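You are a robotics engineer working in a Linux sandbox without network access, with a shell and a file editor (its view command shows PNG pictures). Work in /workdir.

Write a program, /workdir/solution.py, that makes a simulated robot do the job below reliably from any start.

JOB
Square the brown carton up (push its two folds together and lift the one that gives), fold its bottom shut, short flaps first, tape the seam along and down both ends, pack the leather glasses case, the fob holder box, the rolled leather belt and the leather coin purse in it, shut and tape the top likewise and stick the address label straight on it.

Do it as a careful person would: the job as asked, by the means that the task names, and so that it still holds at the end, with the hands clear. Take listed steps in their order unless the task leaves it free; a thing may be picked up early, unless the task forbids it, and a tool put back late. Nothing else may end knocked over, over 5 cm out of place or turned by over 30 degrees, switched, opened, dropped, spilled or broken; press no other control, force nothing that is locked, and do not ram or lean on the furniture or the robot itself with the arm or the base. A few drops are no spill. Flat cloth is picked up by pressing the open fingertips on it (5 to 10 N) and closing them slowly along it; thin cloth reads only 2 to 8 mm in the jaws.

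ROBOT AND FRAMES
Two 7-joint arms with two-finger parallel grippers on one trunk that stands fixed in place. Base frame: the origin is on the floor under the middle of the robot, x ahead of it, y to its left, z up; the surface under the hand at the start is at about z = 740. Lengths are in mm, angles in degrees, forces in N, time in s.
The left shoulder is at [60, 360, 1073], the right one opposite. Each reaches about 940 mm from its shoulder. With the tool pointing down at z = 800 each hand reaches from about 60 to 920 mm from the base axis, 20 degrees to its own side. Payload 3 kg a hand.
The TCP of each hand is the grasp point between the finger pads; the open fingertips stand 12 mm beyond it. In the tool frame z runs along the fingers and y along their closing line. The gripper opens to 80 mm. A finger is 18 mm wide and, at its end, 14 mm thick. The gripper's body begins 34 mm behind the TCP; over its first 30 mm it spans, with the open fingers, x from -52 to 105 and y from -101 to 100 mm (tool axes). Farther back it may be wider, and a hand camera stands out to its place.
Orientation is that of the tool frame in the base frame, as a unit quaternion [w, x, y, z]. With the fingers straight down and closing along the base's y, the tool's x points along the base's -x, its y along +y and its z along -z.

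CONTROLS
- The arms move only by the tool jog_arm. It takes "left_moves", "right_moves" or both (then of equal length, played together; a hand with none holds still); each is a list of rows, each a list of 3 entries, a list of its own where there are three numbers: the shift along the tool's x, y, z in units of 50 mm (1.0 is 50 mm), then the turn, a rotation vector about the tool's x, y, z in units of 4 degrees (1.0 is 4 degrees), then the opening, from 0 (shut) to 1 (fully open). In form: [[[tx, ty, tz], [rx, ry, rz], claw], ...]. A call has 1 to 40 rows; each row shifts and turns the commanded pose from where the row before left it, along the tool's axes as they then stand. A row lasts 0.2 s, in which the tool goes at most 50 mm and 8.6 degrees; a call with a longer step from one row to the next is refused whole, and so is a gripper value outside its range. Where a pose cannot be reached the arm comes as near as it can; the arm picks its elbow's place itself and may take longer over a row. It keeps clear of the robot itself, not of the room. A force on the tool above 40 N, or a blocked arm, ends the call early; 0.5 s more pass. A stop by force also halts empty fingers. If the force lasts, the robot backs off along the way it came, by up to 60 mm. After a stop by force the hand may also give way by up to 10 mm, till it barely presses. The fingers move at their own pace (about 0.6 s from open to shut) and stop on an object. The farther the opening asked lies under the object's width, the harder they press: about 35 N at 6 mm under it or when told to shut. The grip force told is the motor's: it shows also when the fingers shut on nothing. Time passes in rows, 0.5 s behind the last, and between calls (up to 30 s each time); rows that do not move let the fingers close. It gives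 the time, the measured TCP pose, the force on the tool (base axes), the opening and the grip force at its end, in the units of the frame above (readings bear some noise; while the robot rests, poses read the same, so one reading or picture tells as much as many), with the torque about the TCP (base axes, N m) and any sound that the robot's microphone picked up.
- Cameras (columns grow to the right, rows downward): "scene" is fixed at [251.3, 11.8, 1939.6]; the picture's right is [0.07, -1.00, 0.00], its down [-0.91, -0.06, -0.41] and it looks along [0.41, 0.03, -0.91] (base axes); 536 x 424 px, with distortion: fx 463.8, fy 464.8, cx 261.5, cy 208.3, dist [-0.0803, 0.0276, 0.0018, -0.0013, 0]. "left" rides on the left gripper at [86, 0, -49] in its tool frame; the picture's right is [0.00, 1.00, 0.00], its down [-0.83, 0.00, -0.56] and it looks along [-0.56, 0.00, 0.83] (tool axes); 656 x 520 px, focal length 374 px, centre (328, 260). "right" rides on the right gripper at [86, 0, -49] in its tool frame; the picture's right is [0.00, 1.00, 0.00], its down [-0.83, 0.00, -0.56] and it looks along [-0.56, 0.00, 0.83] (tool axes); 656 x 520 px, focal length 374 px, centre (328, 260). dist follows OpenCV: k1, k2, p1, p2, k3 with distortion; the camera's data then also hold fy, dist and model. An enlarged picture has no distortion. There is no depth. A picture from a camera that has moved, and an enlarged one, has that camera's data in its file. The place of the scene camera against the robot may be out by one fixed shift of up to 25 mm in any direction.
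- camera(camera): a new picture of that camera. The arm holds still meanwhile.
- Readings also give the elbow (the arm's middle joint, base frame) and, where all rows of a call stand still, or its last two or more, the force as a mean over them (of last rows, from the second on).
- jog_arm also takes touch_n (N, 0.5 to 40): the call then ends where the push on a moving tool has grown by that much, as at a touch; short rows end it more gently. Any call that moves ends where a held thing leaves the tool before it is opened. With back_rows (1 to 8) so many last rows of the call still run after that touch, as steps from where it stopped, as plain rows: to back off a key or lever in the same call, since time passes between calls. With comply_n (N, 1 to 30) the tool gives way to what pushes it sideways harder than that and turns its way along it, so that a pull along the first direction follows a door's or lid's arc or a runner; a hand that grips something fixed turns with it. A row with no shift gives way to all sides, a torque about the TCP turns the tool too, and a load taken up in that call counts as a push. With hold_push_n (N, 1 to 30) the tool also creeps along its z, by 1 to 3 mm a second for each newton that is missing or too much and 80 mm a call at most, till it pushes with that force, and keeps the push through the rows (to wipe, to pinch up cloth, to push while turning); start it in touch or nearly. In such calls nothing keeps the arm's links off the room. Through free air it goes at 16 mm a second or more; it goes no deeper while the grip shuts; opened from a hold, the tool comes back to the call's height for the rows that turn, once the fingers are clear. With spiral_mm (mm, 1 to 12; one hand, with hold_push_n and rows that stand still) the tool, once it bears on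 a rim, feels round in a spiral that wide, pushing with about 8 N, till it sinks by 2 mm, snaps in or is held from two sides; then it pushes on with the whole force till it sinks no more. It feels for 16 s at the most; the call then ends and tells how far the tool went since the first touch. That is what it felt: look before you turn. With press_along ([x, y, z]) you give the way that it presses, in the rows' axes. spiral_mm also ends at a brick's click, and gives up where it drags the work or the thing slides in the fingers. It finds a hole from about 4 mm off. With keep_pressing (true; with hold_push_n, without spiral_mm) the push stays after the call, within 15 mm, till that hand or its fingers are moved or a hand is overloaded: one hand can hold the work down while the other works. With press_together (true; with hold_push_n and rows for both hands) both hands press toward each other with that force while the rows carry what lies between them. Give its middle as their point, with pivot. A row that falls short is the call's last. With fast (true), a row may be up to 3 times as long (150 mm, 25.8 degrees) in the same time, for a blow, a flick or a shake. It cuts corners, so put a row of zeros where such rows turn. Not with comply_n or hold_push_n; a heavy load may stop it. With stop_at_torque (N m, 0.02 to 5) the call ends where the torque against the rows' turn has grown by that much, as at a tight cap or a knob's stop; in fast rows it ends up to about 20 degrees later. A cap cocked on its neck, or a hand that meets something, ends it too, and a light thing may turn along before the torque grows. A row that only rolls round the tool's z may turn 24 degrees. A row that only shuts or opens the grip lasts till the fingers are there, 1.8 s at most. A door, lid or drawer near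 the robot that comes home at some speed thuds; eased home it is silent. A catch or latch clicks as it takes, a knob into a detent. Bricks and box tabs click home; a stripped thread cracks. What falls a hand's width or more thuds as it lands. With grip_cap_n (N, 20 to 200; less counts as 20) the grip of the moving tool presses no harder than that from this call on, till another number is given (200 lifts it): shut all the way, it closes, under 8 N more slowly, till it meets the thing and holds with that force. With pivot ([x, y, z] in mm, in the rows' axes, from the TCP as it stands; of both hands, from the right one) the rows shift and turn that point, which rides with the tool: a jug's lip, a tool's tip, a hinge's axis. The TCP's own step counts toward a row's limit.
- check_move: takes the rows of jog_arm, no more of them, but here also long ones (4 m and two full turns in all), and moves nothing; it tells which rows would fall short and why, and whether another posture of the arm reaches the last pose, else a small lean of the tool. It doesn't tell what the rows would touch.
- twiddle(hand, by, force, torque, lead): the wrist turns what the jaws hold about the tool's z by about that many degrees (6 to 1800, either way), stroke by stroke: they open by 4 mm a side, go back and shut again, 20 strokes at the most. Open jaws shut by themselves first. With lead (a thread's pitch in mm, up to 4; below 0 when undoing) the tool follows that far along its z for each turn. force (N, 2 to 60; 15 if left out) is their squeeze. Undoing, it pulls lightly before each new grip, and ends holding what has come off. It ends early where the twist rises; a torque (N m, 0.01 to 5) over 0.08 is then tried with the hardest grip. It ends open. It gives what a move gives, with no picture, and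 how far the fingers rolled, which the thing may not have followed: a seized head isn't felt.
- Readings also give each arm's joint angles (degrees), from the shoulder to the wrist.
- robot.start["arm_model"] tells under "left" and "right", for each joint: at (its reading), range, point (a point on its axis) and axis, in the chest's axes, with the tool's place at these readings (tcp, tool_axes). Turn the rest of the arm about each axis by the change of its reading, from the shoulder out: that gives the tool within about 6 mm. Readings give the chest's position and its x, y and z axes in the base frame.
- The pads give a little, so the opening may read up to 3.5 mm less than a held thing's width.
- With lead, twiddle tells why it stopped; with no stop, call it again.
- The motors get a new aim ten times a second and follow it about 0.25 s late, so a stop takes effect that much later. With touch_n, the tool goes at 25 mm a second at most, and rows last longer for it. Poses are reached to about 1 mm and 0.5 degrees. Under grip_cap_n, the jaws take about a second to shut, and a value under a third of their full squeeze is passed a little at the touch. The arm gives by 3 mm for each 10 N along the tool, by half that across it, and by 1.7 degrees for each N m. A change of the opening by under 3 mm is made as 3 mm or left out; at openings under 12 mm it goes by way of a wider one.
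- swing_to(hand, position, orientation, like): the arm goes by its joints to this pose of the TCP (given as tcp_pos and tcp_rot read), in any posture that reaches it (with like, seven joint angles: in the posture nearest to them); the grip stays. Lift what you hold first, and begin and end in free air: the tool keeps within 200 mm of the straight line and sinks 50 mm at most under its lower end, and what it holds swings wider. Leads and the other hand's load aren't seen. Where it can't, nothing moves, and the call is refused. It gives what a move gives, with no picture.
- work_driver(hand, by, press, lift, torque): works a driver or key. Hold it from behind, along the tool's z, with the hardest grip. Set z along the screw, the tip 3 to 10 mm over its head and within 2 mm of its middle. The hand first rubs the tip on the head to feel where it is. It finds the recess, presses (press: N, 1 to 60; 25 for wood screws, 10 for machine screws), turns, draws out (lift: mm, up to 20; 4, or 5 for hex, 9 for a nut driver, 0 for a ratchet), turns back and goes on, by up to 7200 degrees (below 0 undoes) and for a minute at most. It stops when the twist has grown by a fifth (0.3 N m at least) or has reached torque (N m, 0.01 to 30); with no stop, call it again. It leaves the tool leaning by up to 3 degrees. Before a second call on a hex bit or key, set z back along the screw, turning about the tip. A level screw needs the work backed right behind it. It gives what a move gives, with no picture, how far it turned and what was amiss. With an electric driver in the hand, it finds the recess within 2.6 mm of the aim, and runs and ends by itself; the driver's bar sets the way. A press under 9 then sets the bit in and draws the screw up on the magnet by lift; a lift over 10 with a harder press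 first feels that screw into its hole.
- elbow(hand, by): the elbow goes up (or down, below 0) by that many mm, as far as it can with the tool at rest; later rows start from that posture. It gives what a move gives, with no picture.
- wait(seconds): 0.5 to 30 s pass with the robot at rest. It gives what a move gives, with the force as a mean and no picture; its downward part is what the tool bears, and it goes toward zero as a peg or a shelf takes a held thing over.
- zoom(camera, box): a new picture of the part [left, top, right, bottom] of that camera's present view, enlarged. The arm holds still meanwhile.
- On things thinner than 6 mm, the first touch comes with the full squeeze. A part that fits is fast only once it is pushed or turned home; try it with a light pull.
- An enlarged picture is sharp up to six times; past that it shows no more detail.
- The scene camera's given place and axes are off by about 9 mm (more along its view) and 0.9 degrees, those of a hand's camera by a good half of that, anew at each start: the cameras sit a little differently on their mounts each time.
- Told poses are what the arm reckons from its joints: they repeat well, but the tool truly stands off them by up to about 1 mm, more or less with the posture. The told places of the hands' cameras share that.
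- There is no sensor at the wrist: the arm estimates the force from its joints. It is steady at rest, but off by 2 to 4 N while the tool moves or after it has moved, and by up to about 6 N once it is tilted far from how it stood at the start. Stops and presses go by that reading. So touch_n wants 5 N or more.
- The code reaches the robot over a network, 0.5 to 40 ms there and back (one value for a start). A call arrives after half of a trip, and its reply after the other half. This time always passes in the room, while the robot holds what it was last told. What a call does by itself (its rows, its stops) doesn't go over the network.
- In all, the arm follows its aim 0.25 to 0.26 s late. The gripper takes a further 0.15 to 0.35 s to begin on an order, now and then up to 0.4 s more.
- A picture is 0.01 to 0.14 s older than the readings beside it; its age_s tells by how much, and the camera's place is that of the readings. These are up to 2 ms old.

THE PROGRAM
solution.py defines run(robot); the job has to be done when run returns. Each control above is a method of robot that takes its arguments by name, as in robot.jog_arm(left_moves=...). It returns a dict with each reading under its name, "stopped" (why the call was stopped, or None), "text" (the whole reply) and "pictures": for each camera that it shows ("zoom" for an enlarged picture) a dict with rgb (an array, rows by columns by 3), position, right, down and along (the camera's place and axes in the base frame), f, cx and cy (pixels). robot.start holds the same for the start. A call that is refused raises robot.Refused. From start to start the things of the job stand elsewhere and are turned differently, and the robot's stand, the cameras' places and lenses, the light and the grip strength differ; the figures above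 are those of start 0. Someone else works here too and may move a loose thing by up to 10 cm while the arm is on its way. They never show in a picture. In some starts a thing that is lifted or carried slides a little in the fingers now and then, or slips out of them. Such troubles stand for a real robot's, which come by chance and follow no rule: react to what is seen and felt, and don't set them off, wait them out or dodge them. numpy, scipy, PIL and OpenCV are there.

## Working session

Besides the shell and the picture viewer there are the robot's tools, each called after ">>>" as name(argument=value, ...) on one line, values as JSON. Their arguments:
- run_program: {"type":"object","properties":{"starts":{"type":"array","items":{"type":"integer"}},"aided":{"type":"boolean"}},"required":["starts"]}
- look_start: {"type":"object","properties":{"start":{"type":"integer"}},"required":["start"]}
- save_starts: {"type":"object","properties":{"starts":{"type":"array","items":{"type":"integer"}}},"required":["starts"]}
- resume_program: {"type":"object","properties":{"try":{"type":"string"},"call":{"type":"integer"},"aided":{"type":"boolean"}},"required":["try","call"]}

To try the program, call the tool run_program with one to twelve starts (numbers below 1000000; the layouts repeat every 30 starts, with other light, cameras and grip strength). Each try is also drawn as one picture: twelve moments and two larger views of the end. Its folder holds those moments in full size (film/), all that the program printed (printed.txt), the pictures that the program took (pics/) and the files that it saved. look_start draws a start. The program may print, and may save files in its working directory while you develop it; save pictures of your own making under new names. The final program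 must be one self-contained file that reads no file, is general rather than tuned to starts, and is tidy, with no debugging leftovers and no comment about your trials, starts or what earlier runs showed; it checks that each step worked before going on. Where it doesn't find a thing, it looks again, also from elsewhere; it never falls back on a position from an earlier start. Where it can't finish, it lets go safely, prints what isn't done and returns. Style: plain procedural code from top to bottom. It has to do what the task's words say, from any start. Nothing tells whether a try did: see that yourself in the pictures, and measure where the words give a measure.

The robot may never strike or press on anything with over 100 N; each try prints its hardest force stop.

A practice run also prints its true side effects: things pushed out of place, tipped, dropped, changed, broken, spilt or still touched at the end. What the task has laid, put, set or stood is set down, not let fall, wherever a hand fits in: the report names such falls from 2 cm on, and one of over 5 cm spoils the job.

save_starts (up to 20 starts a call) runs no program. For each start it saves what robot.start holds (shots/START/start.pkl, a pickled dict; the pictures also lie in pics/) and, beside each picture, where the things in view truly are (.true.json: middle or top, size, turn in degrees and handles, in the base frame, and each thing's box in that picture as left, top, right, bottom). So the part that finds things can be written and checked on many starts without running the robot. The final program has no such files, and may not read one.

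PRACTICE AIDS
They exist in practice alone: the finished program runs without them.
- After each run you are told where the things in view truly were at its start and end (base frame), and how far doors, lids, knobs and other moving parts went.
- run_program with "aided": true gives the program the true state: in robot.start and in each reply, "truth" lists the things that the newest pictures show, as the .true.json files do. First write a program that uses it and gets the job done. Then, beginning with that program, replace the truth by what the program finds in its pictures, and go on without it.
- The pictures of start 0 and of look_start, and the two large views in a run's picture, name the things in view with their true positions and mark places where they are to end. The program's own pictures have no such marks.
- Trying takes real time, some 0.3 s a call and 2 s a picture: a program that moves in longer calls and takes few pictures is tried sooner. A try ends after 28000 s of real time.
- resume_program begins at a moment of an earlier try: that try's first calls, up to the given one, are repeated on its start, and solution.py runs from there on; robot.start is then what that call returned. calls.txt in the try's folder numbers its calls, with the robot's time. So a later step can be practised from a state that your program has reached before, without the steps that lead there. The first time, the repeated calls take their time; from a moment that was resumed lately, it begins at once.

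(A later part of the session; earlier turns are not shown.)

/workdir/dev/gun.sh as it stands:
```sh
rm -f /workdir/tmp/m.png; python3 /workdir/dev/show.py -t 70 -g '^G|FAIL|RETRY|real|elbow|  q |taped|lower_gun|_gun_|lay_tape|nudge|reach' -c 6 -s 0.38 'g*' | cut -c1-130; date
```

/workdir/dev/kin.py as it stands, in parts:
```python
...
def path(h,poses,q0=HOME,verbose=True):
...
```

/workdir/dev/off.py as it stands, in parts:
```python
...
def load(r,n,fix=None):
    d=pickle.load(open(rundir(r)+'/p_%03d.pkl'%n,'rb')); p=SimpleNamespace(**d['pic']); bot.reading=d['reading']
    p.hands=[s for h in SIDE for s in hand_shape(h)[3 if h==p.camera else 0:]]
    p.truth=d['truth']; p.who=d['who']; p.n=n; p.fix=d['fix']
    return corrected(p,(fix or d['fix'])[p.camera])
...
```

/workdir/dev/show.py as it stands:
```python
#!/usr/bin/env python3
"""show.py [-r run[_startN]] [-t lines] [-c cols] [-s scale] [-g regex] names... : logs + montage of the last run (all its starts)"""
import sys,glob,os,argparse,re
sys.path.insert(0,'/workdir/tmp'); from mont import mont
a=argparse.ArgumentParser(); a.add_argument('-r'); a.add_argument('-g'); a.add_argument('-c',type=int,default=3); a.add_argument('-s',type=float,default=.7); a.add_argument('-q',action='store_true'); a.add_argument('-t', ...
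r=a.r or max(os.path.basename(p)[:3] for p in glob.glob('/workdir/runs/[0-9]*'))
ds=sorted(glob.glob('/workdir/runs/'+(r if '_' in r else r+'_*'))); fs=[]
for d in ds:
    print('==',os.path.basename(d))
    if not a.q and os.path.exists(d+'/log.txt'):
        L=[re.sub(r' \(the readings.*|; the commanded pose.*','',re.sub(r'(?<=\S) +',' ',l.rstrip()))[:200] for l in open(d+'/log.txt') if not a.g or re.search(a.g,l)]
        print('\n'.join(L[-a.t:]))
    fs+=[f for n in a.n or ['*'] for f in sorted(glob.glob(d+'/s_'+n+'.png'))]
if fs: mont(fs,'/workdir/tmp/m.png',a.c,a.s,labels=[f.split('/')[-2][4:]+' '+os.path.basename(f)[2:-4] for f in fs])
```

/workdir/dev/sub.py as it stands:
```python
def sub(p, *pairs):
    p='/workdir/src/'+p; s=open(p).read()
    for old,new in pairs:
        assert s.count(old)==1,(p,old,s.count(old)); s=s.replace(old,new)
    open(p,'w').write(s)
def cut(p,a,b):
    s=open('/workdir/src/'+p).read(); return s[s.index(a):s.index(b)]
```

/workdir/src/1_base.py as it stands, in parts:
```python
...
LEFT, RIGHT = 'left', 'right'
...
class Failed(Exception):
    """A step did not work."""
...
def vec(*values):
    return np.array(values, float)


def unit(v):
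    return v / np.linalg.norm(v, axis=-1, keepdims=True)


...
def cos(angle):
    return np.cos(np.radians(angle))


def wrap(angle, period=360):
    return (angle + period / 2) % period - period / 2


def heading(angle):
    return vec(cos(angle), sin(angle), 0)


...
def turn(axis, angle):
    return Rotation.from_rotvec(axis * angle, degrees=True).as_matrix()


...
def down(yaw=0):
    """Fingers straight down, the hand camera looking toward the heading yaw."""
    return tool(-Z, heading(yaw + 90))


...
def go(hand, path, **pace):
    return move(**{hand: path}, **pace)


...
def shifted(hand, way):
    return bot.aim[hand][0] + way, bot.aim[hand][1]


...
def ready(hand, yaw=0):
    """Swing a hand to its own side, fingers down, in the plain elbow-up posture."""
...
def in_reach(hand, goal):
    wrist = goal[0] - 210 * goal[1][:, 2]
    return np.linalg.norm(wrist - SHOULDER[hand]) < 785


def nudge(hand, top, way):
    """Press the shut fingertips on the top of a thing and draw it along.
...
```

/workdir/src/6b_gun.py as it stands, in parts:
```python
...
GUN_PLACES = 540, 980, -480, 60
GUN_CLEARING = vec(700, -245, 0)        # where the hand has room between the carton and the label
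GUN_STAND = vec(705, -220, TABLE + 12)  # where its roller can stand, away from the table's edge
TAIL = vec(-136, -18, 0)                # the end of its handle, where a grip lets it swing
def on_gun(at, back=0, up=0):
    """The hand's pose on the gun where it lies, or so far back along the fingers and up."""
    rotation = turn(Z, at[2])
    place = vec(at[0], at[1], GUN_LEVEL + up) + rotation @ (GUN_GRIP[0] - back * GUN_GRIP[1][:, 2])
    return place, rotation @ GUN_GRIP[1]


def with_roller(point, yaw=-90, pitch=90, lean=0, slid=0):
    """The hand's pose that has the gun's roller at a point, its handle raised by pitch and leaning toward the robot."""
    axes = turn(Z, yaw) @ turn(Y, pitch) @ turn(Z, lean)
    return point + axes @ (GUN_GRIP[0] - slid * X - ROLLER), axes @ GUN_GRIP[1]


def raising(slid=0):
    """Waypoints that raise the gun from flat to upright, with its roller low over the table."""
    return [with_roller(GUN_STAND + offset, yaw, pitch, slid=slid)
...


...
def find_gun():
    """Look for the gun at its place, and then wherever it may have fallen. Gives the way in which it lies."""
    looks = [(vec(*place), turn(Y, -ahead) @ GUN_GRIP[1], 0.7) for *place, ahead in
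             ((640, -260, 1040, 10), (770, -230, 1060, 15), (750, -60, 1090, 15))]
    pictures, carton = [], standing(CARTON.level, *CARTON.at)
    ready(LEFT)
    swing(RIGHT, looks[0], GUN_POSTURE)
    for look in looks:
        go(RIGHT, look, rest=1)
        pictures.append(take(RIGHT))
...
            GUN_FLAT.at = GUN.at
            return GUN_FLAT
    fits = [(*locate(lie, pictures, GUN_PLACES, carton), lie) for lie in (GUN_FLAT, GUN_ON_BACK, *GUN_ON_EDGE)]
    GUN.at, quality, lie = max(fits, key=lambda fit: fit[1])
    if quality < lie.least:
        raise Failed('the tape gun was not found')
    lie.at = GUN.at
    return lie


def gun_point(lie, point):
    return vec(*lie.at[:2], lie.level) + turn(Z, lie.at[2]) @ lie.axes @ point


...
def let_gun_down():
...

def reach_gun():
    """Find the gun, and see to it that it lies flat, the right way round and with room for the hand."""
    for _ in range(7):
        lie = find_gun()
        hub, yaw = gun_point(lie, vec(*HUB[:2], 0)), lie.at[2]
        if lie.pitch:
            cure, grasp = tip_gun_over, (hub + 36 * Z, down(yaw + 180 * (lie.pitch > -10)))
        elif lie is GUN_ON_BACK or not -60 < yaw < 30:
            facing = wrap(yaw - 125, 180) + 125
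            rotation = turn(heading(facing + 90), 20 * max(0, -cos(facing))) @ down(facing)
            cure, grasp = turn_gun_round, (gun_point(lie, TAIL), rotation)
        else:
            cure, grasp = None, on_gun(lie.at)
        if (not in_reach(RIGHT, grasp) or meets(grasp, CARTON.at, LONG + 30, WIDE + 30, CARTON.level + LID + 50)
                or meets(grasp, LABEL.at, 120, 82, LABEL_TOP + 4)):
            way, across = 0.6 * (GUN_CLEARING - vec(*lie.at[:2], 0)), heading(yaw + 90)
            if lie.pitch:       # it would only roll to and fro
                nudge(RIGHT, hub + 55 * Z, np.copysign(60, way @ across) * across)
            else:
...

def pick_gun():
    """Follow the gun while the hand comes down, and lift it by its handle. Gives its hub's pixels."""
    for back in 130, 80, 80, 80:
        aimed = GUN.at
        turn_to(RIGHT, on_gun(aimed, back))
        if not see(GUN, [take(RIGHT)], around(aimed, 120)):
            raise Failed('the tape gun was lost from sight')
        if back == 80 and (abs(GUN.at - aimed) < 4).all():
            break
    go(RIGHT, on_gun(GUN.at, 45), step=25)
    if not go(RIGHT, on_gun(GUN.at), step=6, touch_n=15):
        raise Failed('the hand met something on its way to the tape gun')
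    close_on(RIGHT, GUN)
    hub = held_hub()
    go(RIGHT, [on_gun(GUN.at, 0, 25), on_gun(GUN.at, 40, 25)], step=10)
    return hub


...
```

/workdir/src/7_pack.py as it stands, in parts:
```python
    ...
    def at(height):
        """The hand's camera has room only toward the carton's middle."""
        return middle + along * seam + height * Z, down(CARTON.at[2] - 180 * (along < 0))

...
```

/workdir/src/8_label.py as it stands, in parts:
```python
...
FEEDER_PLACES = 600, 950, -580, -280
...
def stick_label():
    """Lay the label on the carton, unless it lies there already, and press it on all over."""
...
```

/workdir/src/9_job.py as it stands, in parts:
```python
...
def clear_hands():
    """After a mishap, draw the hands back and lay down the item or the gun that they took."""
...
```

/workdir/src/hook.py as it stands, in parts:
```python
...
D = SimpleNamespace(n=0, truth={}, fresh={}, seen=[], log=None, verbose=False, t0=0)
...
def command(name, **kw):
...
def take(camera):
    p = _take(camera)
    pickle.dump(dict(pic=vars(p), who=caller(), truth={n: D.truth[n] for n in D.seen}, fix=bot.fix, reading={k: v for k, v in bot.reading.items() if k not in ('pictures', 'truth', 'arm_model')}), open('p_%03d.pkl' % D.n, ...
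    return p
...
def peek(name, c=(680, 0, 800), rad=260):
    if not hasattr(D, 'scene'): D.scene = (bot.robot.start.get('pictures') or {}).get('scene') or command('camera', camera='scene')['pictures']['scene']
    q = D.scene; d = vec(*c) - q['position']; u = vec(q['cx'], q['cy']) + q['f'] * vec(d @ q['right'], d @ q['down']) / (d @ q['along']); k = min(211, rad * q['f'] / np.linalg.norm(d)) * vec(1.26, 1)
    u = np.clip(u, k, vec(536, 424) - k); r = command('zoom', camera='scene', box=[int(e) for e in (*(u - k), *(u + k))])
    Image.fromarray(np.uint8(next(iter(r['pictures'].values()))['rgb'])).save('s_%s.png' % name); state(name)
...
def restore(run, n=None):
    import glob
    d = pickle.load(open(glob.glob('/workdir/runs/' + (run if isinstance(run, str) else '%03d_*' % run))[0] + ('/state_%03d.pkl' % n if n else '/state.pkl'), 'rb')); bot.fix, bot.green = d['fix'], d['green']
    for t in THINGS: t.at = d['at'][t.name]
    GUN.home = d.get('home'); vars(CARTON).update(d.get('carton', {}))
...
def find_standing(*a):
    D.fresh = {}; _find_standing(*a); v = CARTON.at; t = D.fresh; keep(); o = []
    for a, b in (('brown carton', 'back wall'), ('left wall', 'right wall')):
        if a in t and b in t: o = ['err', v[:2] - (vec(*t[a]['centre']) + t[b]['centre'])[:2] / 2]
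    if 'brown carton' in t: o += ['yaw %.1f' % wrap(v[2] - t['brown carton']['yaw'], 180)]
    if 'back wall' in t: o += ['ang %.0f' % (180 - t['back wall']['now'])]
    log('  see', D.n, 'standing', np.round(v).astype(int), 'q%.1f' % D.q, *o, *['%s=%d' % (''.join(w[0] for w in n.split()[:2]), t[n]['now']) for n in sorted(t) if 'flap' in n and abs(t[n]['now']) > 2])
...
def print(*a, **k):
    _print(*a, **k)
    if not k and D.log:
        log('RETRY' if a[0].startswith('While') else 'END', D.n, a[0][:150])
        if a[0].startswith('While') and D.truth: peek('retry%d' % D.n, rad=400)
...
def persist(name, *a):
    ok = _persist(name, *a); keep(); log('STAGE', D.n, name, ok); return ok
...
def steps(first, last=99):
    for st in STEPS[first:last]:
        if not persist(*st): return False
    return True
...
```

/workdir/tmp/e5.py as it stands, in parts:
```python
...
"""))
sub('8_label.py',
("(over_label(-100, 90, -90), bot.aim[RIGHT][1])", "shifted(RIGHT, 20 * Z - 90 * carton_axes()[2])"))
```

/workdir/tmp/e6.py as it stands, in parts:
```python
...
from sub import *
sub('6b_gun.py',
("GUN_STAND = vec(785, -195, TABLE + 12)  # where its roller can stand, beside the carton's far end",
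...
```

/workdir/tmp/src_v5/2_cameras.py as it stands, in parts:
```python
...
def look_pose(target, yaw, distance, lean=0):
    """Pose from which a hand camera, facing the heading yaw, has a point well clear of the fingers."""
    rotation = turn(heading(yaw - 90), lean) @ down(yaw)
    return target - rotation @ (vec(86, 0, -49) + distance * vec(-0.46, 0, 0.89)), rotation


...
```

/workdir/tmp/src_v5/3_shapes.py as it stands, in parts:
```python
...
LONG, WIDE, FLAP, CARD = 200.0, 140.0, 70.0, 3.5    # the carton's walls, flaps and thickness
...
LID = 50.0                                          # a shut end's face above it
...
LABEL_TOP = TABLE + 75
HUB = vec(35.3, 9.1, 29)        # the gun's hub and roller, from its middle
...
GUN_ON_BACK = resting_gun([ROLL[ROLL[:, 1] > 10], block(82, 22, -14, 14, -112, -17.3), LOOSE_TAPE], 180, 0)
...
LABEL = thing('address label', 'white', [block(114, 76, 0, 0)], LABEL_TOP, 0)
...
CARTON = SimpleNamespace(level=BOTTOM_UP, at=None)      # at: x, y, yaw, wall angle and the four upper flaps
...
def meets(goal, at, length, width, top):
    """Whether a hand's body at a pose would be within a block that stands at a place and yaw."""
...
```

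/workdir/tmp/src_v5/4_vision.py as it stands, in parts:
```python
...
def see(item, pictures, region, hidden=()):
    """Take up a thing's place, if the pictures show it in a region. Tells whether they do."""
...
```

```bash
cd /workdir; bash dev/gun.sh | grep -v -E 'lay_tape|nudge:'
```

```text
== 133_start19
G 8 [0] [ 739.9 -249.9 0.1] [1.8] true [740.0, -250.0, 769.0] 0.0 0
G ---- drop 130,0,0,10 0.0 heard: thud
G 33 [0] [ 941.3 -172.7 -179.3] [1.1 0.2 0.4 0.4 0.4] true [939.0, -172.0, 769.0] -180.0 0
G -> nudge 33
G 50 [0] [ 793.8 -215.1 -178.9] [1.5 0.3 0.5 0.2 0.5] true [794.0, -214.0, 769.0] -179.0 0
G -> nudge 50
G 63 [0] [ 746.8 -231.3 179.9] [1.6] true [749.0, -231.0, 769.0] 179.0 0
G -> turn_gun_round 63
G 84 [0] [ 748.8 -246.5 0.5] [1.8] true [748.0, -247.0, 769.0] 1.0 0
G 94 [0] [ 748.7 -246.5 0.4] [1.8] true [748.0, -247.0, 769.0] 1.0 0
G end [748.0, -247.0, 769.0] 1.0 0 home [ 738.8 -250.2 0.1]
G 103 [0] [ 748.6 -246.5 0.7] [1.8] true [748.0, -247.0, 769.0] 1.0 0
G ---- drop 228,-45,-40 0.0 heard: thud
G 127 [0] [ 871.4 -190. -171.3] [1.3 0.3 0.4 0.2 0.4] true [873.0, -190.0, 769.0] -172.0 0
G -> nudge 127
G 140 [0] [ 777.9 -223.2 -173.8] [1.6] true [780.0, -223.0, 769.0] -174.0 0
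G -> nudge 140
G 153 [0] [ 733.6 -236.4 -174.1] [1.7] true [735.0, -236.0, 769.0] -175.0 0
G -> turn_gun_round 153
162 let_gun_down:1192 r (596 -262 768) e(1 1 2) F(-3 -1 7) o22
163 let_gun_down:1194 r (596 -262 768) e(1 1 3) F(-0 -1 0) o80
G 174 [0] [ 750.4 -248.3 -0.3] [1.8] true [750.0, -248.0, 769.0] -1.0 0
G 184 [0] [ 750.4 -248.3 -0.6] [1.8] true [750.0, -248.0, 769.0] -1.0 0
G end [750.0, -248.0, 769.0] -1.0 0 home [ 738.8 -250.2 0.1]
G 193 [0] [ 750.5 -248.2 -0.7] [1.8] true [750.0, -248.0, 769.0] -1.0 0
G ---- drop 70,0,0,-6 0.0
G 218 [2] [ 664.2 -192.3 -167.2] [0.4 0.5 1.1 0.4 1. ] true [665.0, -193.0, 789.0] -166.0 90
G -> nudge 218
G 235 [2] [ 677.2 -193.6 -176.9] [0.4 0.5 1.1 0.4 0.9] true [679.0, -194.0, 789.0] -176.0 90
G -> nudge 235
G 252 [1] [ 679.2 -333.5 -133.6] [0.7 1.2 0.4 0.2 0.3] true [684.0, -327.0, 767.0] -134.0 176
G -> turn_gun_round 252
G 273 [0] [ 734.4 -245.9 0.1] [1.8] true [734.0, -246.0, 769.0] 0.0 0
G 283 [0] [ 734.5 -246. 0.1] [1.8] true [734.0, -246.0, 769.0] 0.0 0
G end [734.0, -246.0, 769.0] 0.0 0 home [ 738.8 -250.2 0.1]
G 292 [0] [ 734.5 -246.3 0. ] [1.8] true [734.0, -246.0, 769.0] 0.0 0
G ---- drop 130,80,100 0.0 heard: thud
G 317 [1] [ 948.8 -265.3 -173.4] [0.2 0.9 0.3 0.1 0.2] true [948.0, -261.0, 767.0] -175.0 176
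G -> nudge 317
G 334 [1] [ 798.1 -251.2 -174.1] [0.5 1. 0.3 0. 0.4] true [800.0, -249.0, 767.0] -175.0 176
G -> nudge 334
G 351 [1] [ 743.5 -250.2 -173.2] [0.4 1. 0.2 0. 0.2] true [745.0, -248.0, 767.0] -174.0 176
G -> turn_gun_round 351
RETRY 357 While trying to recover: the hand met something on its way to the tape gun
G 382 [1] [ 743.3 -250.2 -173.4] [0.4 1. 0.2 0. 0.3] true [745.0, -248.0, 767.0] -174.0 176
G -> turn_gun_round 382
  FAIL take_from_above:1183 [ 3 64 6 66 -10 30 -174] [ 873.3 -253.5 787.4] F [-0.3 0.4 0.7]
RETRY 388 While trying to recover: stopped in row 6 (right hand): the force on the tool passed its limit at 40 N
G 412 [1] [ 743.6 -249.2 -173.4] [0.4 1. 0.2 0. 0.2] true [745.0, -248.0, 767.0] -174.0 176
G -> turn_gun_round 412
RETRY 418 While trying to recover: the hand met something on its way to the tape gun
real s 587 robot s 1146 calls 420
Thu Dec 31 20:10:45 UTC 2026
```

```bash
cd /workdir; cat > tmp/e8.py <<'EOF'
import sys; sys.path.insert(0, 'dev')
from sub import *
sub('6b_gun.py',
("20 * max(0, -cos(facing))", "14 * max(0, -cos(facing))"),
("(gun_point(lie, TAIL), rotation)", "(gun_point(lie, TAIL) + 5 * Z, rotation)"))
EOF
python3 tmp/e8.py; ls runs/115_start19/state_4*.pkl; sed -e '/^TRIES/,$d' dev/x9.py > dev/x10.py; cat >> dev/x10.py <<'EOF'
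def main():
    restore('115_start19', 468); D.show = False
    go(RIGHT, shifted(RIGHT, 20 * Z)); ready(RIGHT); go(RIGHT, look_pose(vec(770, -420, LABEL_TOP), 0, 300), rest=1); see(LABEL, [take(RIGHT)], FEEDER_PLACES)
    reach_gun(); pick_gun()
    go(RIGHT, raising() + [with_roller(GUN_STAND + vec(80, 0, 45)), with_roller(GUN_STAND + vec(90, 100, 130))], step=20, sweep=6)
    command('jog_arm', right_moves=[[[0.01, 0, 0], [0, 0, 0], 0.5]] * 7 + [[[-0.01, 0, 0], [0, 0, 0], 0]] * 7); D.show = True
    persist('recover', lambda: (clear_hands(), find_standing())); D.show = False
    steps(11); peek('gy', rad=300)
    clear_hands(); find_standing(); stick_label(); clear_hands(); peek('gz', rad=300)
EOF
dev/mk.sh dev/x10.py; grep -n 'def peek' -A1 src/hook.py | head -3; grep STAGE runs/115_start19/log.txt | tail -6
```

```text
runs/115_start19/state_409.pkl
runs/115_start19/state_427.pkl
runs/115_start19/state_432.pkl
runs/115_start19/state_441.pkl
runs/115_start19/state_468.pkl
58:def peek(name, c=(680, 0, 800), rad=260):
59-    if not hasattr(D, 'scene'): D.scene = (bot.robot.start.get('pictures') or {}).get('scene') or command('camera', camera='scene')['pictures']['scene']
STAGE 409 pack the belt True
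STAGE 427 pack the coin purse True
STAGE 468 fold the top shut True
STAGE 518 tape the top True
STAGE 533 peel the label True
STAGE 559 stick the label on True
```

>>> resume_program(try="115_start19", call=468, aided=true)

```text
start 19: the program ran to its end; ended at 2144 s after 544 calls; force stops 1, the hardest at 48 N; side effects: none; picture: runs/134_start19/film.png
truly, at the start (base frame, mm): brown carton middle [728.0, 50.0, 742.0], turned -124.0 degrees; leather glasses case middle [834.0, 346.0, 761.0], turned -93.0 degrees; brown carton inside top [693.0, 73.0, 813.0], turned -124.0 degrees; fob holder box middle [739.0, 346.0, 763.0], turned -86.0 degrees; rolled leather belt middle [644.0, 395.0, 760.0], turned 120.0 degrees; leather coin purse middle [647.0, 295.0, 757.0], turned -2.0 degrees; address label middle [797.0, -409.0, 815.0], turned -80.0 degrees; brown carton right bottom flap middle [567.0, -47.0, 744.0], turned to -0.0 degrees (shut 90.0, open 0.0); brown carton back bottom flap middle [580.0, -20.0, 751.0], turned to 0.0 degrees (shut 90.0, open 0.0); brown carton right wall middle [633.0, -92.0, 744.0], turned to 2.0 degrees (shut 90.0, open 0.0); order board middle [739.0, 346.0, 743.0], turned -90.0 degrees; brown carton back wall middle [650.0, -67.0, 751.0], turned to 178.0 degrees (shut 90.0, open 0.0)
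truly, at the end (base frame, mm): brown carton middle [536.0, 11.0, 790.0], turned -3.0 degrees; fob holder box middle [495.0, -61.0, 794.0], turned -180.0 degrees; leather coin purse middle [584.0, -59.0, 816.0], turned 1.0 degrees; address label middle [797.0, -409.0, 815.0], turned -80.0 degrees; brown carton front top flap middle [535.0, -14.0, 864.0], turned to 43.5 degrees (shut 90.0, open 0.0); brown carton back top flap middle [536.0, -109.0, 864.0], turned to 43.3 degrees (shut 90.0, open 0.0); brown carton left top flap middle [469.0, -56.0, 835.0], turned to 88.4 degrees (shut 90.0, open 0.0); brown carton right top flap middle [601.0, -66.0, 835.0], turned to 88.4 degrees (shut 90.0, open 0.0); brown carton left wall middle [434.0, -56.0, 790.0], turned to 87.3 degrees (shut 90.0, open 0.0); brown carton back wall middle [535.0, -133.0, 790.0], turned to 92.7 degrees (shut 90.0, open 0.0); brown carton right wall middle [637.0, -66.0, 790.0], turned to 87.3 degrees (shut 90.0, open 0.0); brown carton front bottom flap middle [534.0, -25.0, 742.0], turned to 90.0 degrees (shut 90.0, open 0.0); brown carton left bottom flap middle [469.0, -56.0, 745.0], turned to 89.7 degrees (shut 90.0, open 0.0); red tape gun middle [711.0, -246.0, 769.0], turned -178.0 degrees
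truly, parts that move: brown carton right bottom flap turns from 90 (shut) to 0 (open) degrees: -0 at the start, -0 to 90 on the way, 89.7 at the end; brown carton back bottom flap turns from 90 (shut) to 0 (open) degrees: 0 at the start, 0 to 90.3 on the way, 90 at the end; brown carton right wall turns from 90 (shut) to 0 (open) degrees: 2 at the start, 2 to 87.4 on the way, 87.3 at the end; brown carton back wall turns from 90 (shut) to 0 (open) degrees: 178 at the start, 92.6 to 178 on the way, 92.7 at the end; brown carton front bottom flap turns from 90 (shut) to 0 (open) degrees: 52.8 at the start, 52.8 to 90.3 on the way, 90 at the end; brown carton left bottom flap turns from 90 (shut) to 0 (open) degrees: 88.6 at the start, 88.6 to 90 on the way, 89.7 at the end; brown carton back top flap turns from 90 (shut) to 0 (open) degrees: 1.1 at the start, -114.8 to 90.3 on the way, 43.3 at the end; brown carton front top flap turns from 90 (shut) to 0 (open) degrees: 0.7 at the start, -114.7 to 90.3 on the way, 43.5 at the end
While trying to recover: the tape gun could not be brought into reach
While trying to tape the top: the tape gun could not be brought into reach
While trying to tape the top: the hand met something on its way to the tape gun
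While trying to tape the top: the hand met something on its way to the tape gun
While trying to tape the top: the hand met something on its way to the tape gun
While trying to tape the top: the hand met something on its way to the tape gun
While trying to tape the top: the hand met something on its way to the tape gun
While trying to tape the top: the hand met something on its way to the tape gun
While trying to tape the top: the hand met something on its way to the tape gun
```

```bash
cd /workdir; bash dev/gun.sh | grep -v -E 'lay_tape|nudge:'; r=$(ls -d runs/* | tail -1); grep -E 'STAGE|label|!' $r/log.txt | cut -c1-150 | tail -32
```

```text
== 134_start19
G 33 [1] [ 930.1 -303.9 171.1] [0.2 0.9 0.3 0. 0.4] true [929.0, -300.0, 768.0] 170.0 177
G -> nudge 33
G 50 [1] [ 789.4 -266.6 170.3] [0.5 1. 0.2 0. 0.4] true [791.0, -264.0, 769.0] 170.0 180
G -> nudge 50
G 67 [1] [ 736.3 -255.5 171. ] [0.5 1. 0.3 0. 0.3] true [740.0, -253.0, 767.0] 170.0 176
G -> nudge 67
G 84 [1] [ 716.1 -252.2 171.4] [0.4 1. 0.2 0. 0.3] true [720.0, -251.0, 767.0] 170.0 176
G -> nudge 84
G 101 [1] [ 719.6 -252.9 172.4] [0.4 1.1 0.2 0. 0.2] true [722.0, -251.0, 769.0] 172.0 180
G -> nudge 101
G 118 [1] [ 709.4 -250.2 172.4] [0.4 1. 0.2 0.1 0.3] true [712.0, -249.0, 767.0] 172.0 176
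G -> nudge 118
G 135 [1] [ 708.6 -250.1 173.1] [0.4 1. 0.2 0.1 0.3] true [712.0, -249.0, 767.0] 172.0 176
G -> nudge 135
RETRY 144 While trying to recover: the tape gun could not be brought into reach
G 172 [1] [ 712.7 -250.8 174.7] [0.4 1. 0.3 0. 0.3] true [715.0, -249.0, 767.0] 174.0 176
G -> nudge 172
G 189 [1] [ 707.7 -249.1 174.7] [0.4 1. 0.3 0. 0.3] true [711.0, -248.0, 767.0] 174.0 176
G -> nudge 189
G 206 [1] [ 707.7 -248.6 175. ] [0.5 1. 0.3 0.1 0.3] true [710.0, -247.0, 767.0] 175.0 176
G -> nudge 206
G 223 [1] [ 709.6 -249.1 177.3] [0.5 1. 0.3 0. 0.3] true [713.0, -247.0, 767.0] 177.0 176
G -> nudge 223
G 240 [1] [ 708.7 -247.9 178.5] [0.4 1.1 0.3 0. 0.3] true [711.0, -246.0, 769.0] 178.0 180
G -> nudge 240
G 257 [1] [ 704.2 -246.5 178.6] [0.5 1.1 0.3 0. 0.3] true [706.0, -245.0, 769.0] 178.0 179
G -> nudge 257
G 274 [1] [ 706.4 -247. 179.5] [0.5 1.1 0.3 0. 0.3] true [709.0, -246.0, 767.0] 179.0 176
G -> nudge 274
RETRY 283 While trying to tape the top: the tape gun could not be brought into reach
G 301 [1] [ 706.3 -247.9 -179.5] [0.5 1.1 0.3 0. 0.3] true [709.0, -247.0, 767.0] -180.0 176
G -> turn_gun_round 301
RETRY 307 While trying to tape the top: the hand met something on its way to the tape gun
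G 327 [1] [ 706.3 -248.6 -179.3] [0.5 1.1 0.3 0. 0.3] true [709.0, -247.0, 767.0] -180.0 176
G -> nudge 327
G 344 [1] [ 709.2 -250.3 -178.8] [0.4 1. 0.3 0. 0.3] true [712.0, -248.0, 767.0] -180.0 176
G -> nudge 344
G 361 [1] [ 713.1 -251.1 -178.6] [0.4 1. 0.3 0. 0.3] true [716.0, -250.0, 767.0] -179.0 176
G -> nudge 361
G 378 [1] [ 708.5 -247.6 -177.4] [0.4 1.1 0.3 0. 0.3] true [711.0, -246.0, 769.0] -178.0 180
G -> turn_gun_round 378
RETRY 384 While trying to tape the top: the hand met something on its way to the tape gun
G 404 [1] [ 708.4 -248.1 -177.4] [0.5 1.1 0.3 0. 0.3] true [711.0, -246.0, 769.0] -178.0 180
G -> turn_gun_round 404
RETRY 410 While trying to tape the top: the hand met something on its way to the tape gun
G 430 [1] [ 708.8 -247.9 -177.4] [0.4 1.1 0.3 0. 0.3] true [711.0, -246.0, 769.0] -178.0 180
G -> turn_gun_round 430
RETRY 436 While trying to tape the top: the hand met something on its way to the tape gun
G 456 [1] [ 709.6 -247.9 -177.5] [0.4 1.1 0.3 0. 0.3] true [711.0, -246.0, 769.0] -178.0 180
G -> turn_gun_round 456
461 let_gun_down:1195 r (831 -261 831) e(-1 -2 -2) F(1 0 -2) o80
RETRY 462 While trying to tape the top: the hand met something on its way to the tape gun
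G 482 [1] [ 708.5 -247.6 -177.3] [0.4 1.1 0.3 0. 0.3] true [711.0, -246.0, 769.0] -178.0 180
G -> turn_gun_round 482
RETRY 488 While trying to tape the top: the hand met something on its way to the tape gun
G 508 [1] [ 708.3 -248.1 -177.2] [0.4 1.1 0.3 0. 0.3] true [711.0, -246.0, 769.0] -178.0 180
G -> turn_gun_round 508
RETRY 514 While trying to tape the top: the hand met something on its way to the tape gun
  ! 543 ['left hand out of reach, approached as far as the arm can: row 11 (row 11: the arm would meet the other arm; short by 21.
  FAIL labelled:1633 [-17 30 62 103 -18 67 51] [ 536.4 -23.6 1023.4] F [-1.8 -0.7 -0.8]
FAILED stopped in row 12 (right hand): the force on the tool passed its limit at 48 N
real s 686 robot s 2144 calls 544
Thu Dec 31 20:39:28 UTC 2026
  see 4 address label [ 798.2 -409.3    9.4] q1.7 err [ 1.2 -0.3 -0.6]
  ! 19 ['heard: thud']
STAGE 164 recover True
  ! 304 ["stopped in row 8 (right hand): touch; the commanded pose now lies on the row's line, as far along as the tool got"]
  ! 381 ["stopped in row 8 (right hand): touch; the commanded pose now lies on the row's line, as far along as the tool got"]
  ! 407 ["stopped in row 8 (right hand): touch; the commanded pose now lies on the row's line, as far along as the tool got"]
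  ! 433 ["stopped in row 8 (right hand): touch; the commanded pose now lies on the row's line, as far along as the tool got"]
  ! 459 ["stopped in row 8 (right hand): touch; the commanded pose now lies on the row's line, as far along as the tool got"]
  ! 485 ["stopped in row 8 (right hand): touch; the commanded pose now lies on the row's line, as far along as the tool got"]
  ! 511 ["stopped in row 8 (right hand): touch; the commanded pose now lies on the row's line, as far along as the tool got"]
STAGE 515 tape the top False
531 hold_label:1590 l (686 -12 854) e(2 -1 7) F(1 -3 13) o29 
532 stick_label:1621 l (659 -10 854) e(-1 -2 6) F(-2 -2 14) o28 
533 stick_label:1621 l (636 -8 854) e(-1 -2 6) F(-3 -3 13) o29 
534 stick_label:1621 l (613 -6 854) e(-2 -3 6) F(-6 -2 15) o28 
535 stick_label:1621 l (590 -3 854) e(-2 -2 6) F(-6 -3 16) o28 
  ! 543 ['left hand out of reach, approached as far as the arm can: row 11 (row 11: the arm would meet the other arm; short by 21.0 mm and 0.0 degrees
  FAIL labelled:1633 [-17  30  62 103 -18  67  51] [ 536.4  -23.6 1023.4] F [-1.8 -0.7 -0.8]
```

```bash
cd /workdir; cat > tmp/e9.py <<'EOF'
import sys; sys.path.insert(0, 'dev')
from sub import *
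sub('6b_gun.py',
("GUN_CLEARING = vec(700, -245, 0) ", "GUN_CLEARING = vec(700, -235, 0) "),
(cut('6b_gun.py', 'def reach_gun(', 'def pick_gun('), '''def has_room(grasp):
    """Whether the hand at a pose is clear of the carton and of the label's feeder."""
    feeder = LABEL.at + 26 * heading(LABEL.at[2])
    return not (meets(grasp, CARTON.at, LONG + 30, WIDE + 30, CARTON.level + LID + 50)
                or meets(grasp, LABEL.at, 120, 82, LABEL_TOP + 4) or meets(grasp, feeder, 116, 116, LABEL_TOP + 2))


def reach_gun():
    """Find the gun, and see to it that it lies flat, the right way round and with room for the hand."""
    for _ in range(7):
        lie = find_gun()
        (x, y, yaw), hub, tail = lie.at, gun_point(lie, vec(*HUB[:2], 0)), gun_point(lie, TAIL)
        if lie.pitch:
            cure, grasp = tip_gun_over, (hub + 36 * Z, down(yaw + 180 * (lie.pitch > -10)))
        elif lie is GUN_ON_BACK or not -60 < yaw < 30:
            lean = turn(heading(50), -18 * (tail[0] > 770))         # toward the robot and away from the feeder
            cure, grasp = turn_gun_round, (tail + 4 * Z, lean @ down(wrap(yaw - 125, 180) + 125))
        else:
            cure, grasp = None, on_gun(lie.at)
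        if not (in_reach(RIGHT, grasp) and has_room(grasp)):
            way = 0.7 * (GUN_CLEARING - vec(x, (y + grasp[0][1]) / 2, 0)) * vec(not in_reach(RIGHT, grasp), 1, 0)
            if lie.pitch:       # lengthwise it would only roll to and fro
                nudge(RIGHT, hub + 55 * Z, np.copysign(60, way @ heading(yaw + 90)) * heading(yaw + 90))
            else:
                nudge(RIGHT, hub + 29 * Z + 42 * unit(way), way)
        elif cure:
            try:
                cure(lie, grasp)
            finally:
                let_gun_down()
        else:
            return
        find_standing()
    raise Failed('the tape gun could not be brought into reach')


'''))
sub('8_label.py', ("""    ready(LEFT)
    LABEL.level""", """    ready(LEFT)
    ready(RIGHT)
    LABEL.level"""))
EOF
python3 tmp/e9.py; cat > tmp/fd.py <<'EOF'
import glob,json
exec(''.join(open(f).read() for f in sorted(glob.glob('src/[0-9]*.py'))))
print((turn(heading(50),-18)@down(180))[:,2])
CARTON.at=vec(648,-35,0)
for s in range(30):
    T={}
    for f in glob.glob('shots/%d/pics/*.true.json'%s):
        j=json.load(open(f)); j=j if isinstance(j,list) else j.get('things',j)
        for t in j: T[t['name']]=t
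    if 'red tape gun' not in T or 'address label' not in T: print(s,'-',end='; '); continue
    g,l=T['red tape gun'],T['address label']; LABEL.at=vec(*l['centre'][:2],l['yaw']+90); at=vec(*g['centre'][:2],g['yaw'])
    if s<2 and 'label feeder' in T: print(T['label feeder'])
    m=next(d for d in range(-60,60,2) if has_room(on_gun(at+d*Y)))
    print(s,at[:2],m,end='; ')
EOF
python3 tmp/fd.py
```

```text
[ 0.23672075 -0.1986323  -0.95105652]
0 [ 732. -251.] -20; 1 [ 732. -253.] -60; 2 [ 730. -269.] -60; 3 [ 739. -256.] -60; 4 [ 725. -253.] -60; 5 [ 707. -242.] -60; 6 [ 728. -249.] -60; 7 [ 732. -248.] -60; 8 [ 729. -243.] -34; 9 [ 739. -262.] -60; 10 [ 715. -243.] -60; 11 [ 740. -249.] -60; 12 [ 717. -247.] -60; 13 [ 741. -277.] -60; 14 [ 718. -246.] -60; 15 [ 720. -244.] -60; 16 -; 17 [ 740. -250.] 24; 18 [ 714. -246.] -60; 19 -; 20 [ 715. -258.] -60; 21 [ 725. -246.] -44; 22 [ 740. -250.] -54; 23 [ 731. -255.] -60; 24 [ 713. -261.] -60; 25 [ 744. -246.] -56; 26 [ 740. -250.] -60; 27 [ 740. -249.] -60; 28 [ 740. -249.] -60; 29 [ 740. -249.] -60; 
```

```bash
cd /workdir && ls && wc -l src/*.py && cat dev/mk.sh && cat dev/x10.py && cat dev/gun.sh
```

```text
__pycache__
dev
pics
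runs
shots
solution.py
src
start0
tmp
  307 src/1_base.py
  102 src/2_cameras.py
  123 src/3_shapes.py
  146 src/4_vision.py
  237 src/5_erect.py
  198 src/6a_flaps.py
  195 src/6b_gun.py
  100 src/6c_tape.py
  121 src/7_pack.py
  115 src/8_label.py
   66 src/9_job.py
  197 src/hook.py
 1907 total
#!/bin/bash
# dev build: src parts + hook + experiment -> solution.py
cd /workdir; cat src/[0-9]*.py src/hook.py "$@" > solution.py; python3 -m py_compile solution.py
# full drops of the upright gun: tmp/arg = run call specs...; spec = roller height over GUN_STAND[,dx[,dy[,lean]]]
_find_gun = find_gun
def find_gun():
    lie = None; D.qs = []
    try: lie = _find_gun(); return lie
    finally:
        t = D.truth.get('red tape gun', {}); D.k = getattr(D, 'k', 0) + 1
        log('G', D.n, [i for i, l in enumerate((GUN_FLAT, GUN_ON_BACK, *GUN_ON_EDGE)) if l is lie], GUN.at, vec(*D.qs[-5:]), 'true', t.get('centre'), t.get('yaw'), t.get('tilt'))
        if D.show: Image.fromarray(pickle.load(open(sorted(__import__('glob').glob('p_*.pkl'))[-1], 'rb'))['pic']['rgb']).save('s_g%02d.png' % D.k)
def traced(f):
    def g(*a): log('G  ->', f.__name__, D.n); return f(*a)
    return g
nudge, tip_gun_over, turn_gun_round = map(traced, (nudge, tip_gun_over, turn_gun_round))
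def main():
    restore('115_start19', 468); D.show = False
    go(RIGHT, shifted(RIGHT, 20 * Z)); ready(RIGHT); go(RIGHT, look_pose(vec(770, -420, LABEL_TOP), 0, 300), rest=1); see(LABEL, [take(RIGHT)], FEEDER_PLACES)
    reach_gun(); pick_gun()
    go(RIGHT, raising() + [with_roller(GUN_STAND + vec(80, 0, 45)), with_roller(GUN_STAND + vec(90, 100, 130))], step=20, sweep=6)
    command('jog_arm', right_moves=[[[0.01, 0, 0], [0, 0, 0], 0.5]] * 7 + [[[-0.01, 0, 0], [0, 0, 0], 0]] * 7); D.show = True
    persist('recover', lambda: (clear_hands(), find_standing())); D.show = False
    steps(11); peek('gy', rad=300)
    clear_hands(); find_standing(); stick_label(); clear_hands(); peek('gz', rad=300)
rm -f /workdir/tmp/m.png; python3 /workdir/dev/show.py -t 70 -g '^G|FAIL|RETRY|real|elbow|  q |taped|lower_gun|_gun_|lay_tape|nudge|reach' -c 6 -s 0.38 'g*' | cut -c1-130; date
```

```bash
cd /workdir && cat src/6b_gun.py
```

```text
# ---------------------------------------------------------------- the tape gun

GUN_GRIP = vec(-38, -18, 0), tool(vec(sin(25), 0, -cos(25)), -Y)    # the hand's pose in the gun's frame
GUN_POSTURE = [10, 10, 1, 115, 0, 50, -170]
GUN_PLACES = 540, 980, -480, 60
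GUN_CLEARING = vec(700, -235, 0)        # where the hand has room between the carton and the label
GUN_STAND = vec(705, -220, TABLE + 12)  # where its roller can stand, away from the table's edge
TAIL = vec(-136, -18, 0)                # the end of its handle, where a grip lets it swing


def on_gun(at, back=0, up=0):
    """The hand's pose on the gun where it lies, or so far back along the fingers and up."""
    rotation = turn(Z, at[2])
    place = vec(at[0], at[1], GUN_LEVEL + up) + rotation @ (GUN_GRIP[0] - back * GUN_GRIP[1][:, 2])
    return place, rotation @ GUN_GRIP[1]


def with_roller(point, yaw=-90, pitch=90, lean=0, slid=0):
    """The hand's pose that has the gun's roller at a point, its handle raised by pitch and leaning toward the robot."""
    axes = turn(Z, yaw) @ turn(Y, pitch) @ turn(Z, lean)
    return point + axes @ (GUN_GRIP[0] - slid * X - ROLLER), axes @ GUN_GRIP[1]


def raising(slid=0):
    """Waypoints that raise the gun from flat to upright, with its roller low over the table."""
    return [with_roller(GUN_STAND + offset, yaw, pitch, slid=slid)
            for *offset, yaw, pitch in ((150, -60, 50, -5, 42), (35, -40, 45, -55, 75), (0, 0, 45, -90, 90))]


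def held_hub():
    """The pixels of the held gun's red hub in the hand's camera; they change if the gun slides."""
    picture, (place, rotation) = take(RIGHT), pose(RIGHT)
    hub = cover(picture, [(GUN.shape[0] - GUN_GRIP[0]) @ GUN_GRIP[1] @ rotation.T + place])
    red, green, blue = cv2.GaussianBlur(picture.rgb, (0, 0), 2).transpose(2, 0, 1).astype(int)
    return (red - green > 3 * abs(green - blue)) & (cv2.dilate(hub, np.ones((101, 101))) > 0)


def gun_slid(hub):
    return (held_hub() != hub).sum() > 7000


def find_gun():
    """Look for the gun at its place, and then wherever it may have fallen. Gives the way in which it lies."""
    looks = [(vec(*place), turn(Y, -ahead) @ GUN_GRIP[1], 0.7) for *place, ahead in
             ((640, -260, 1040, 10), (770, -230, 1060, 15), (750, -60, 1090, 15))]
    pictures, carton = [], standing(CARTON.level, *CARTON.at)
    ready(LEFT)
    swing(RIGHT, looks[0], GUN_POSTURE)
    for look in looks:
        go(RIGHT, look, rest=1)
        pictures.append(take(RIGHT))
        if len(pictures) == 1 and see(GUN, pictures, around(GUN_CLEARING + 25 * X, 60)):
            GUN_FLAT.at = GUN.at
            return GUN_FLAT
    fits = [(*locate(lie, pictures, GUN_PLACES, carton), lie) for lie in (GUN_FLAT, GUN_ON_BACK, *GUN_ON_EDGE)]
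    GUN.at, quality, lie = max(fits, key=lambda fit: fit[1])
    if quality < lie.least:
        raise Failed('the tape gun was not found')
    lie.at = GUN.at
    return lie


def gun_point(lie, point):
    return vec(*lie.at[:2], lie.level) + turn(Z, lie.at[2]) @ lie.axes @ point


def take_from_above(lie, grasp, claw):
    turn_to(RIGHT, (grasp[0] - 60 * grasp[1][:, 2] + (980 - grasp[0][2]) * Z, grasp[1], claw))
    go(RIGHT, (grasp[0] - 45 * grasp[1][:, 2], grasp[1]), step=25, touch_n=20)
    if not go(RIGHT, grasp, step=6, touch_n=15):
        raise Failed('the hand met something on its way to the tape gun')
    close_on(RIGHT, lie, grip_cap_n=200 if lie is not GUN else 20)


def let_gun_down():
    """Lower the gun, however it is held, till it bears on the table, and leave it there."""
    with suppress(Failed):
        if holds(RIGHT):
            go(RIGHT, shifted(RIGHT, (GUN_LEVEL - 4 - pose(RIGHT)[0][2]) * Z), step=5, touch_n=8)
    bot.held[RIGHT] = None
    grip(RIGHT, 1, grip_cap_n=200)
    back_off(RIGHT, -50 * pose(RIGHT)[1][:, 2])
    go(RIGHT, shifted(RIGHT, 100 * Z), step=25)


def tip_gun_over(lie, grasp):
    """Lift the gun that stands on edge by its roll, and ease it onto its side in the clearing."""
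    upright = turn(Z, -lie.pitch - lie.at[2]) @ grasp[1]
    place, tipped = vec(*GUN_CLEARING[:2], TABLE + 80) + vec(50, 30, 0), turn(heading(-lie.pitch), 45) @ upright
    take_from_above(lie, grasp, 1)
    go(RIGHT, [shifted(RIGHT, 30 * Z), (vec(*place[:2], CLEAR), grasp[1])], step=20)
    turn_to(RIGHT, (vec(*place[:2], CLEAR), upright))
    go(RIGHT, [(place + 130 * Z, upright), (place + 50 * Z, tipped)], step=20, sweep=4)


def turn_gun_round(lie, grasp):
    """Lift the flat gun by its handle's end till it hangs, and lay it in the clearing the right way round."""
    length, place = ROLLER[0] - TAIL[0], GUN_CLEARING + TAIL + 30 * X + GUN_LEVEL * Z
    hanging = tool(-Z, grasp[1][:, 1])
    turned = turn(Z, 180 * (lie is GUN_ON_BACK) - lie.at[2]) @ hanging

    def raised(slope, lift=0):
        """The gun slopes from the hand to its roller, which stays where it is to lie."""
        return place + length * (1 - cos(slope)) * X + (length * sin(slope) + lift) * Z

    take_from_above(GUN, grasp, 0.7)
    go(RIGHT, [shifted(RIGHT, 40 * Z), (raised(65, 90), hanging)], step=15)
    turn_to(RIGHT, (raised(65, 90), turned))
    go(RIGHT, (raised(65, 60), turn(Y, -45) @ turned), step=15, sweep=4)
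    go(RIGHT, [(raised(slope), turn(Y, -0.7 * slope) @ turned) for slope in (60, 45, 30, 15, 5)], step=10)


def has_room(grasp):
    """Whether the hand at a pose is clear of the carton and of the label's feeder."""
    feeder = LABEL.at + 26 * heading(LABEL.at[2])
    return not (meets(grasp, CARTON.at, LONG + 30, WIDE + 30, CARTON.level + LID + 50)
                or meets(grasp, LABEL.at, 120, 82, LABEL_TOP + 4) or meets(grasp, feeder, 116, 116, LABEL_TOP + 2))


def reach_gun():
    """Find the gun, and see to it that it lies flat, the right way round and with room for the hand."""
    for _ in range(7):
        lie = find_gun()
        (x, y, yaw), hub, tail = lie.at, gun_point(lie, vec(*HUB[:2], 0)), gun_point(lie, TAIL)
        if lie.pitch:
            cure, grasp = tip_gun_over, (hub + 36 * Z, down(yaw + 180 * (lie.pitch > -10)))
        elif lie is GUN_ON_BACK or not -60 < yaw < 30:
            lean = turn(heading(50), -18 * (tail[0] > 770))         # toward the robot and away from the feeder
            cure, grasp = turn_gun_round, (tail + 4 * Z, lean @ down(wrap(yaw - 125, 180) + 125))
        else:
            cure, grasp = None, on_gun(lie.at)
        if not (in_reach(RIGHT, grasp) and has_room(grasp)):
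            way = 0.7 * (GUN_CLEARING - vec(x, (y + grasp[0][1]) / 2, 0)) * vec(not in_reach(RIGHT, grasp), 1, 0)
            if lie.pitch:       # lengthwise it would only roll to and fro
                nudge(RIGHT, hub + 55 * Z, np.copysign(60, way @ heading(yaw + 90)) * heading(yaw + 90))
            else:
                nudge(RIGHT, hub + 29 * Z + 42 * unit(way), way)
        elif cure:
            try:
                cure(lie, grasp)
            finally:
                let_gun_down()
        else:
            return
        find_standing()
    raise Failed('the tape gun could not be brought into reach')


def pick_gun():
    """Follow the gun while the hand comes down, and lift it by its handle. Gives its hub's pixels."""
    for back in 130, 80, 80, 80:
        aimed = GUN.at
        turn_to(RIGHT, on_gun(aimed, back))
        if not see(GUN, [take(RIGHT)], around(aimed, 120)):
            raise Failed('the tape gun was lost from sight')
        if back == 80 and (abs(GUN.at - aimed) < 4).all():
            break
    go(RIGHT, on_gun(GUN.at, 45), step=25)
    if not go(RIGHT, on_gun(GUN.at), step=6, touch_n=15):
        raise Failed('the hand met something on its way to the tape gun')
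    close_on(RIGHT, GUN)
    hub = held_hub()
    go(RIGHT, [on_gun(GUN.at, 0, 25), on_gun(GUN.at, 40, 25)], step=10)
    return hub


def lower_gun():
    """Bring the held gun down flat over the table. Gives how far its handle was felt to have slid in the fingers."""
    swing(RIGHT, with_roller(vec(660, -260, 980)), [0, 7, 0, 108, 65, 88, -117])
    go(RIGHT, with_roller(GUN_STAND + 135 * Z), step=30)
    free = go(RIGHT, with_roller(GUN_STAND + 45 * Z), step=5, touch_n=8)
    slid = 0 if free else (pose(RIGHT)[0] - with_roller(GUN_STAND)[0])[2]
    go(RIGHT, raising(slid)[::-1], step=20, sweep=6)
    return slid


def put_gun_back():
    """Lay the gun down where it was first taken from; fetch it there if it lies elsewhere."""
    goal = GUN.home
    if holds(RIGHT):
        goal = goal - lower_gun() * heading(goal[2])
    else:
        bot.held[RIGHT] = None
        reach_gun()
        if (abs(GUN.at - goal) < (20, 20, 12)).all():
            return
        pick_gun()
    turn_to(RIGHT, on_gun(goal, 45, 40))
    go(RIGHT, on_gun(goal, 0, 35), step=12)
    go(RIGHT, on_gun(goal, 0, -10), step=4, touch_n=10)
    grip(RIGHT, 0.6)
    bot.held[RIGHT] = None
    go(RIGHT, [on_gun(goal, 60), on_gun(GUN.home, 120, 40)], step=25)
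```

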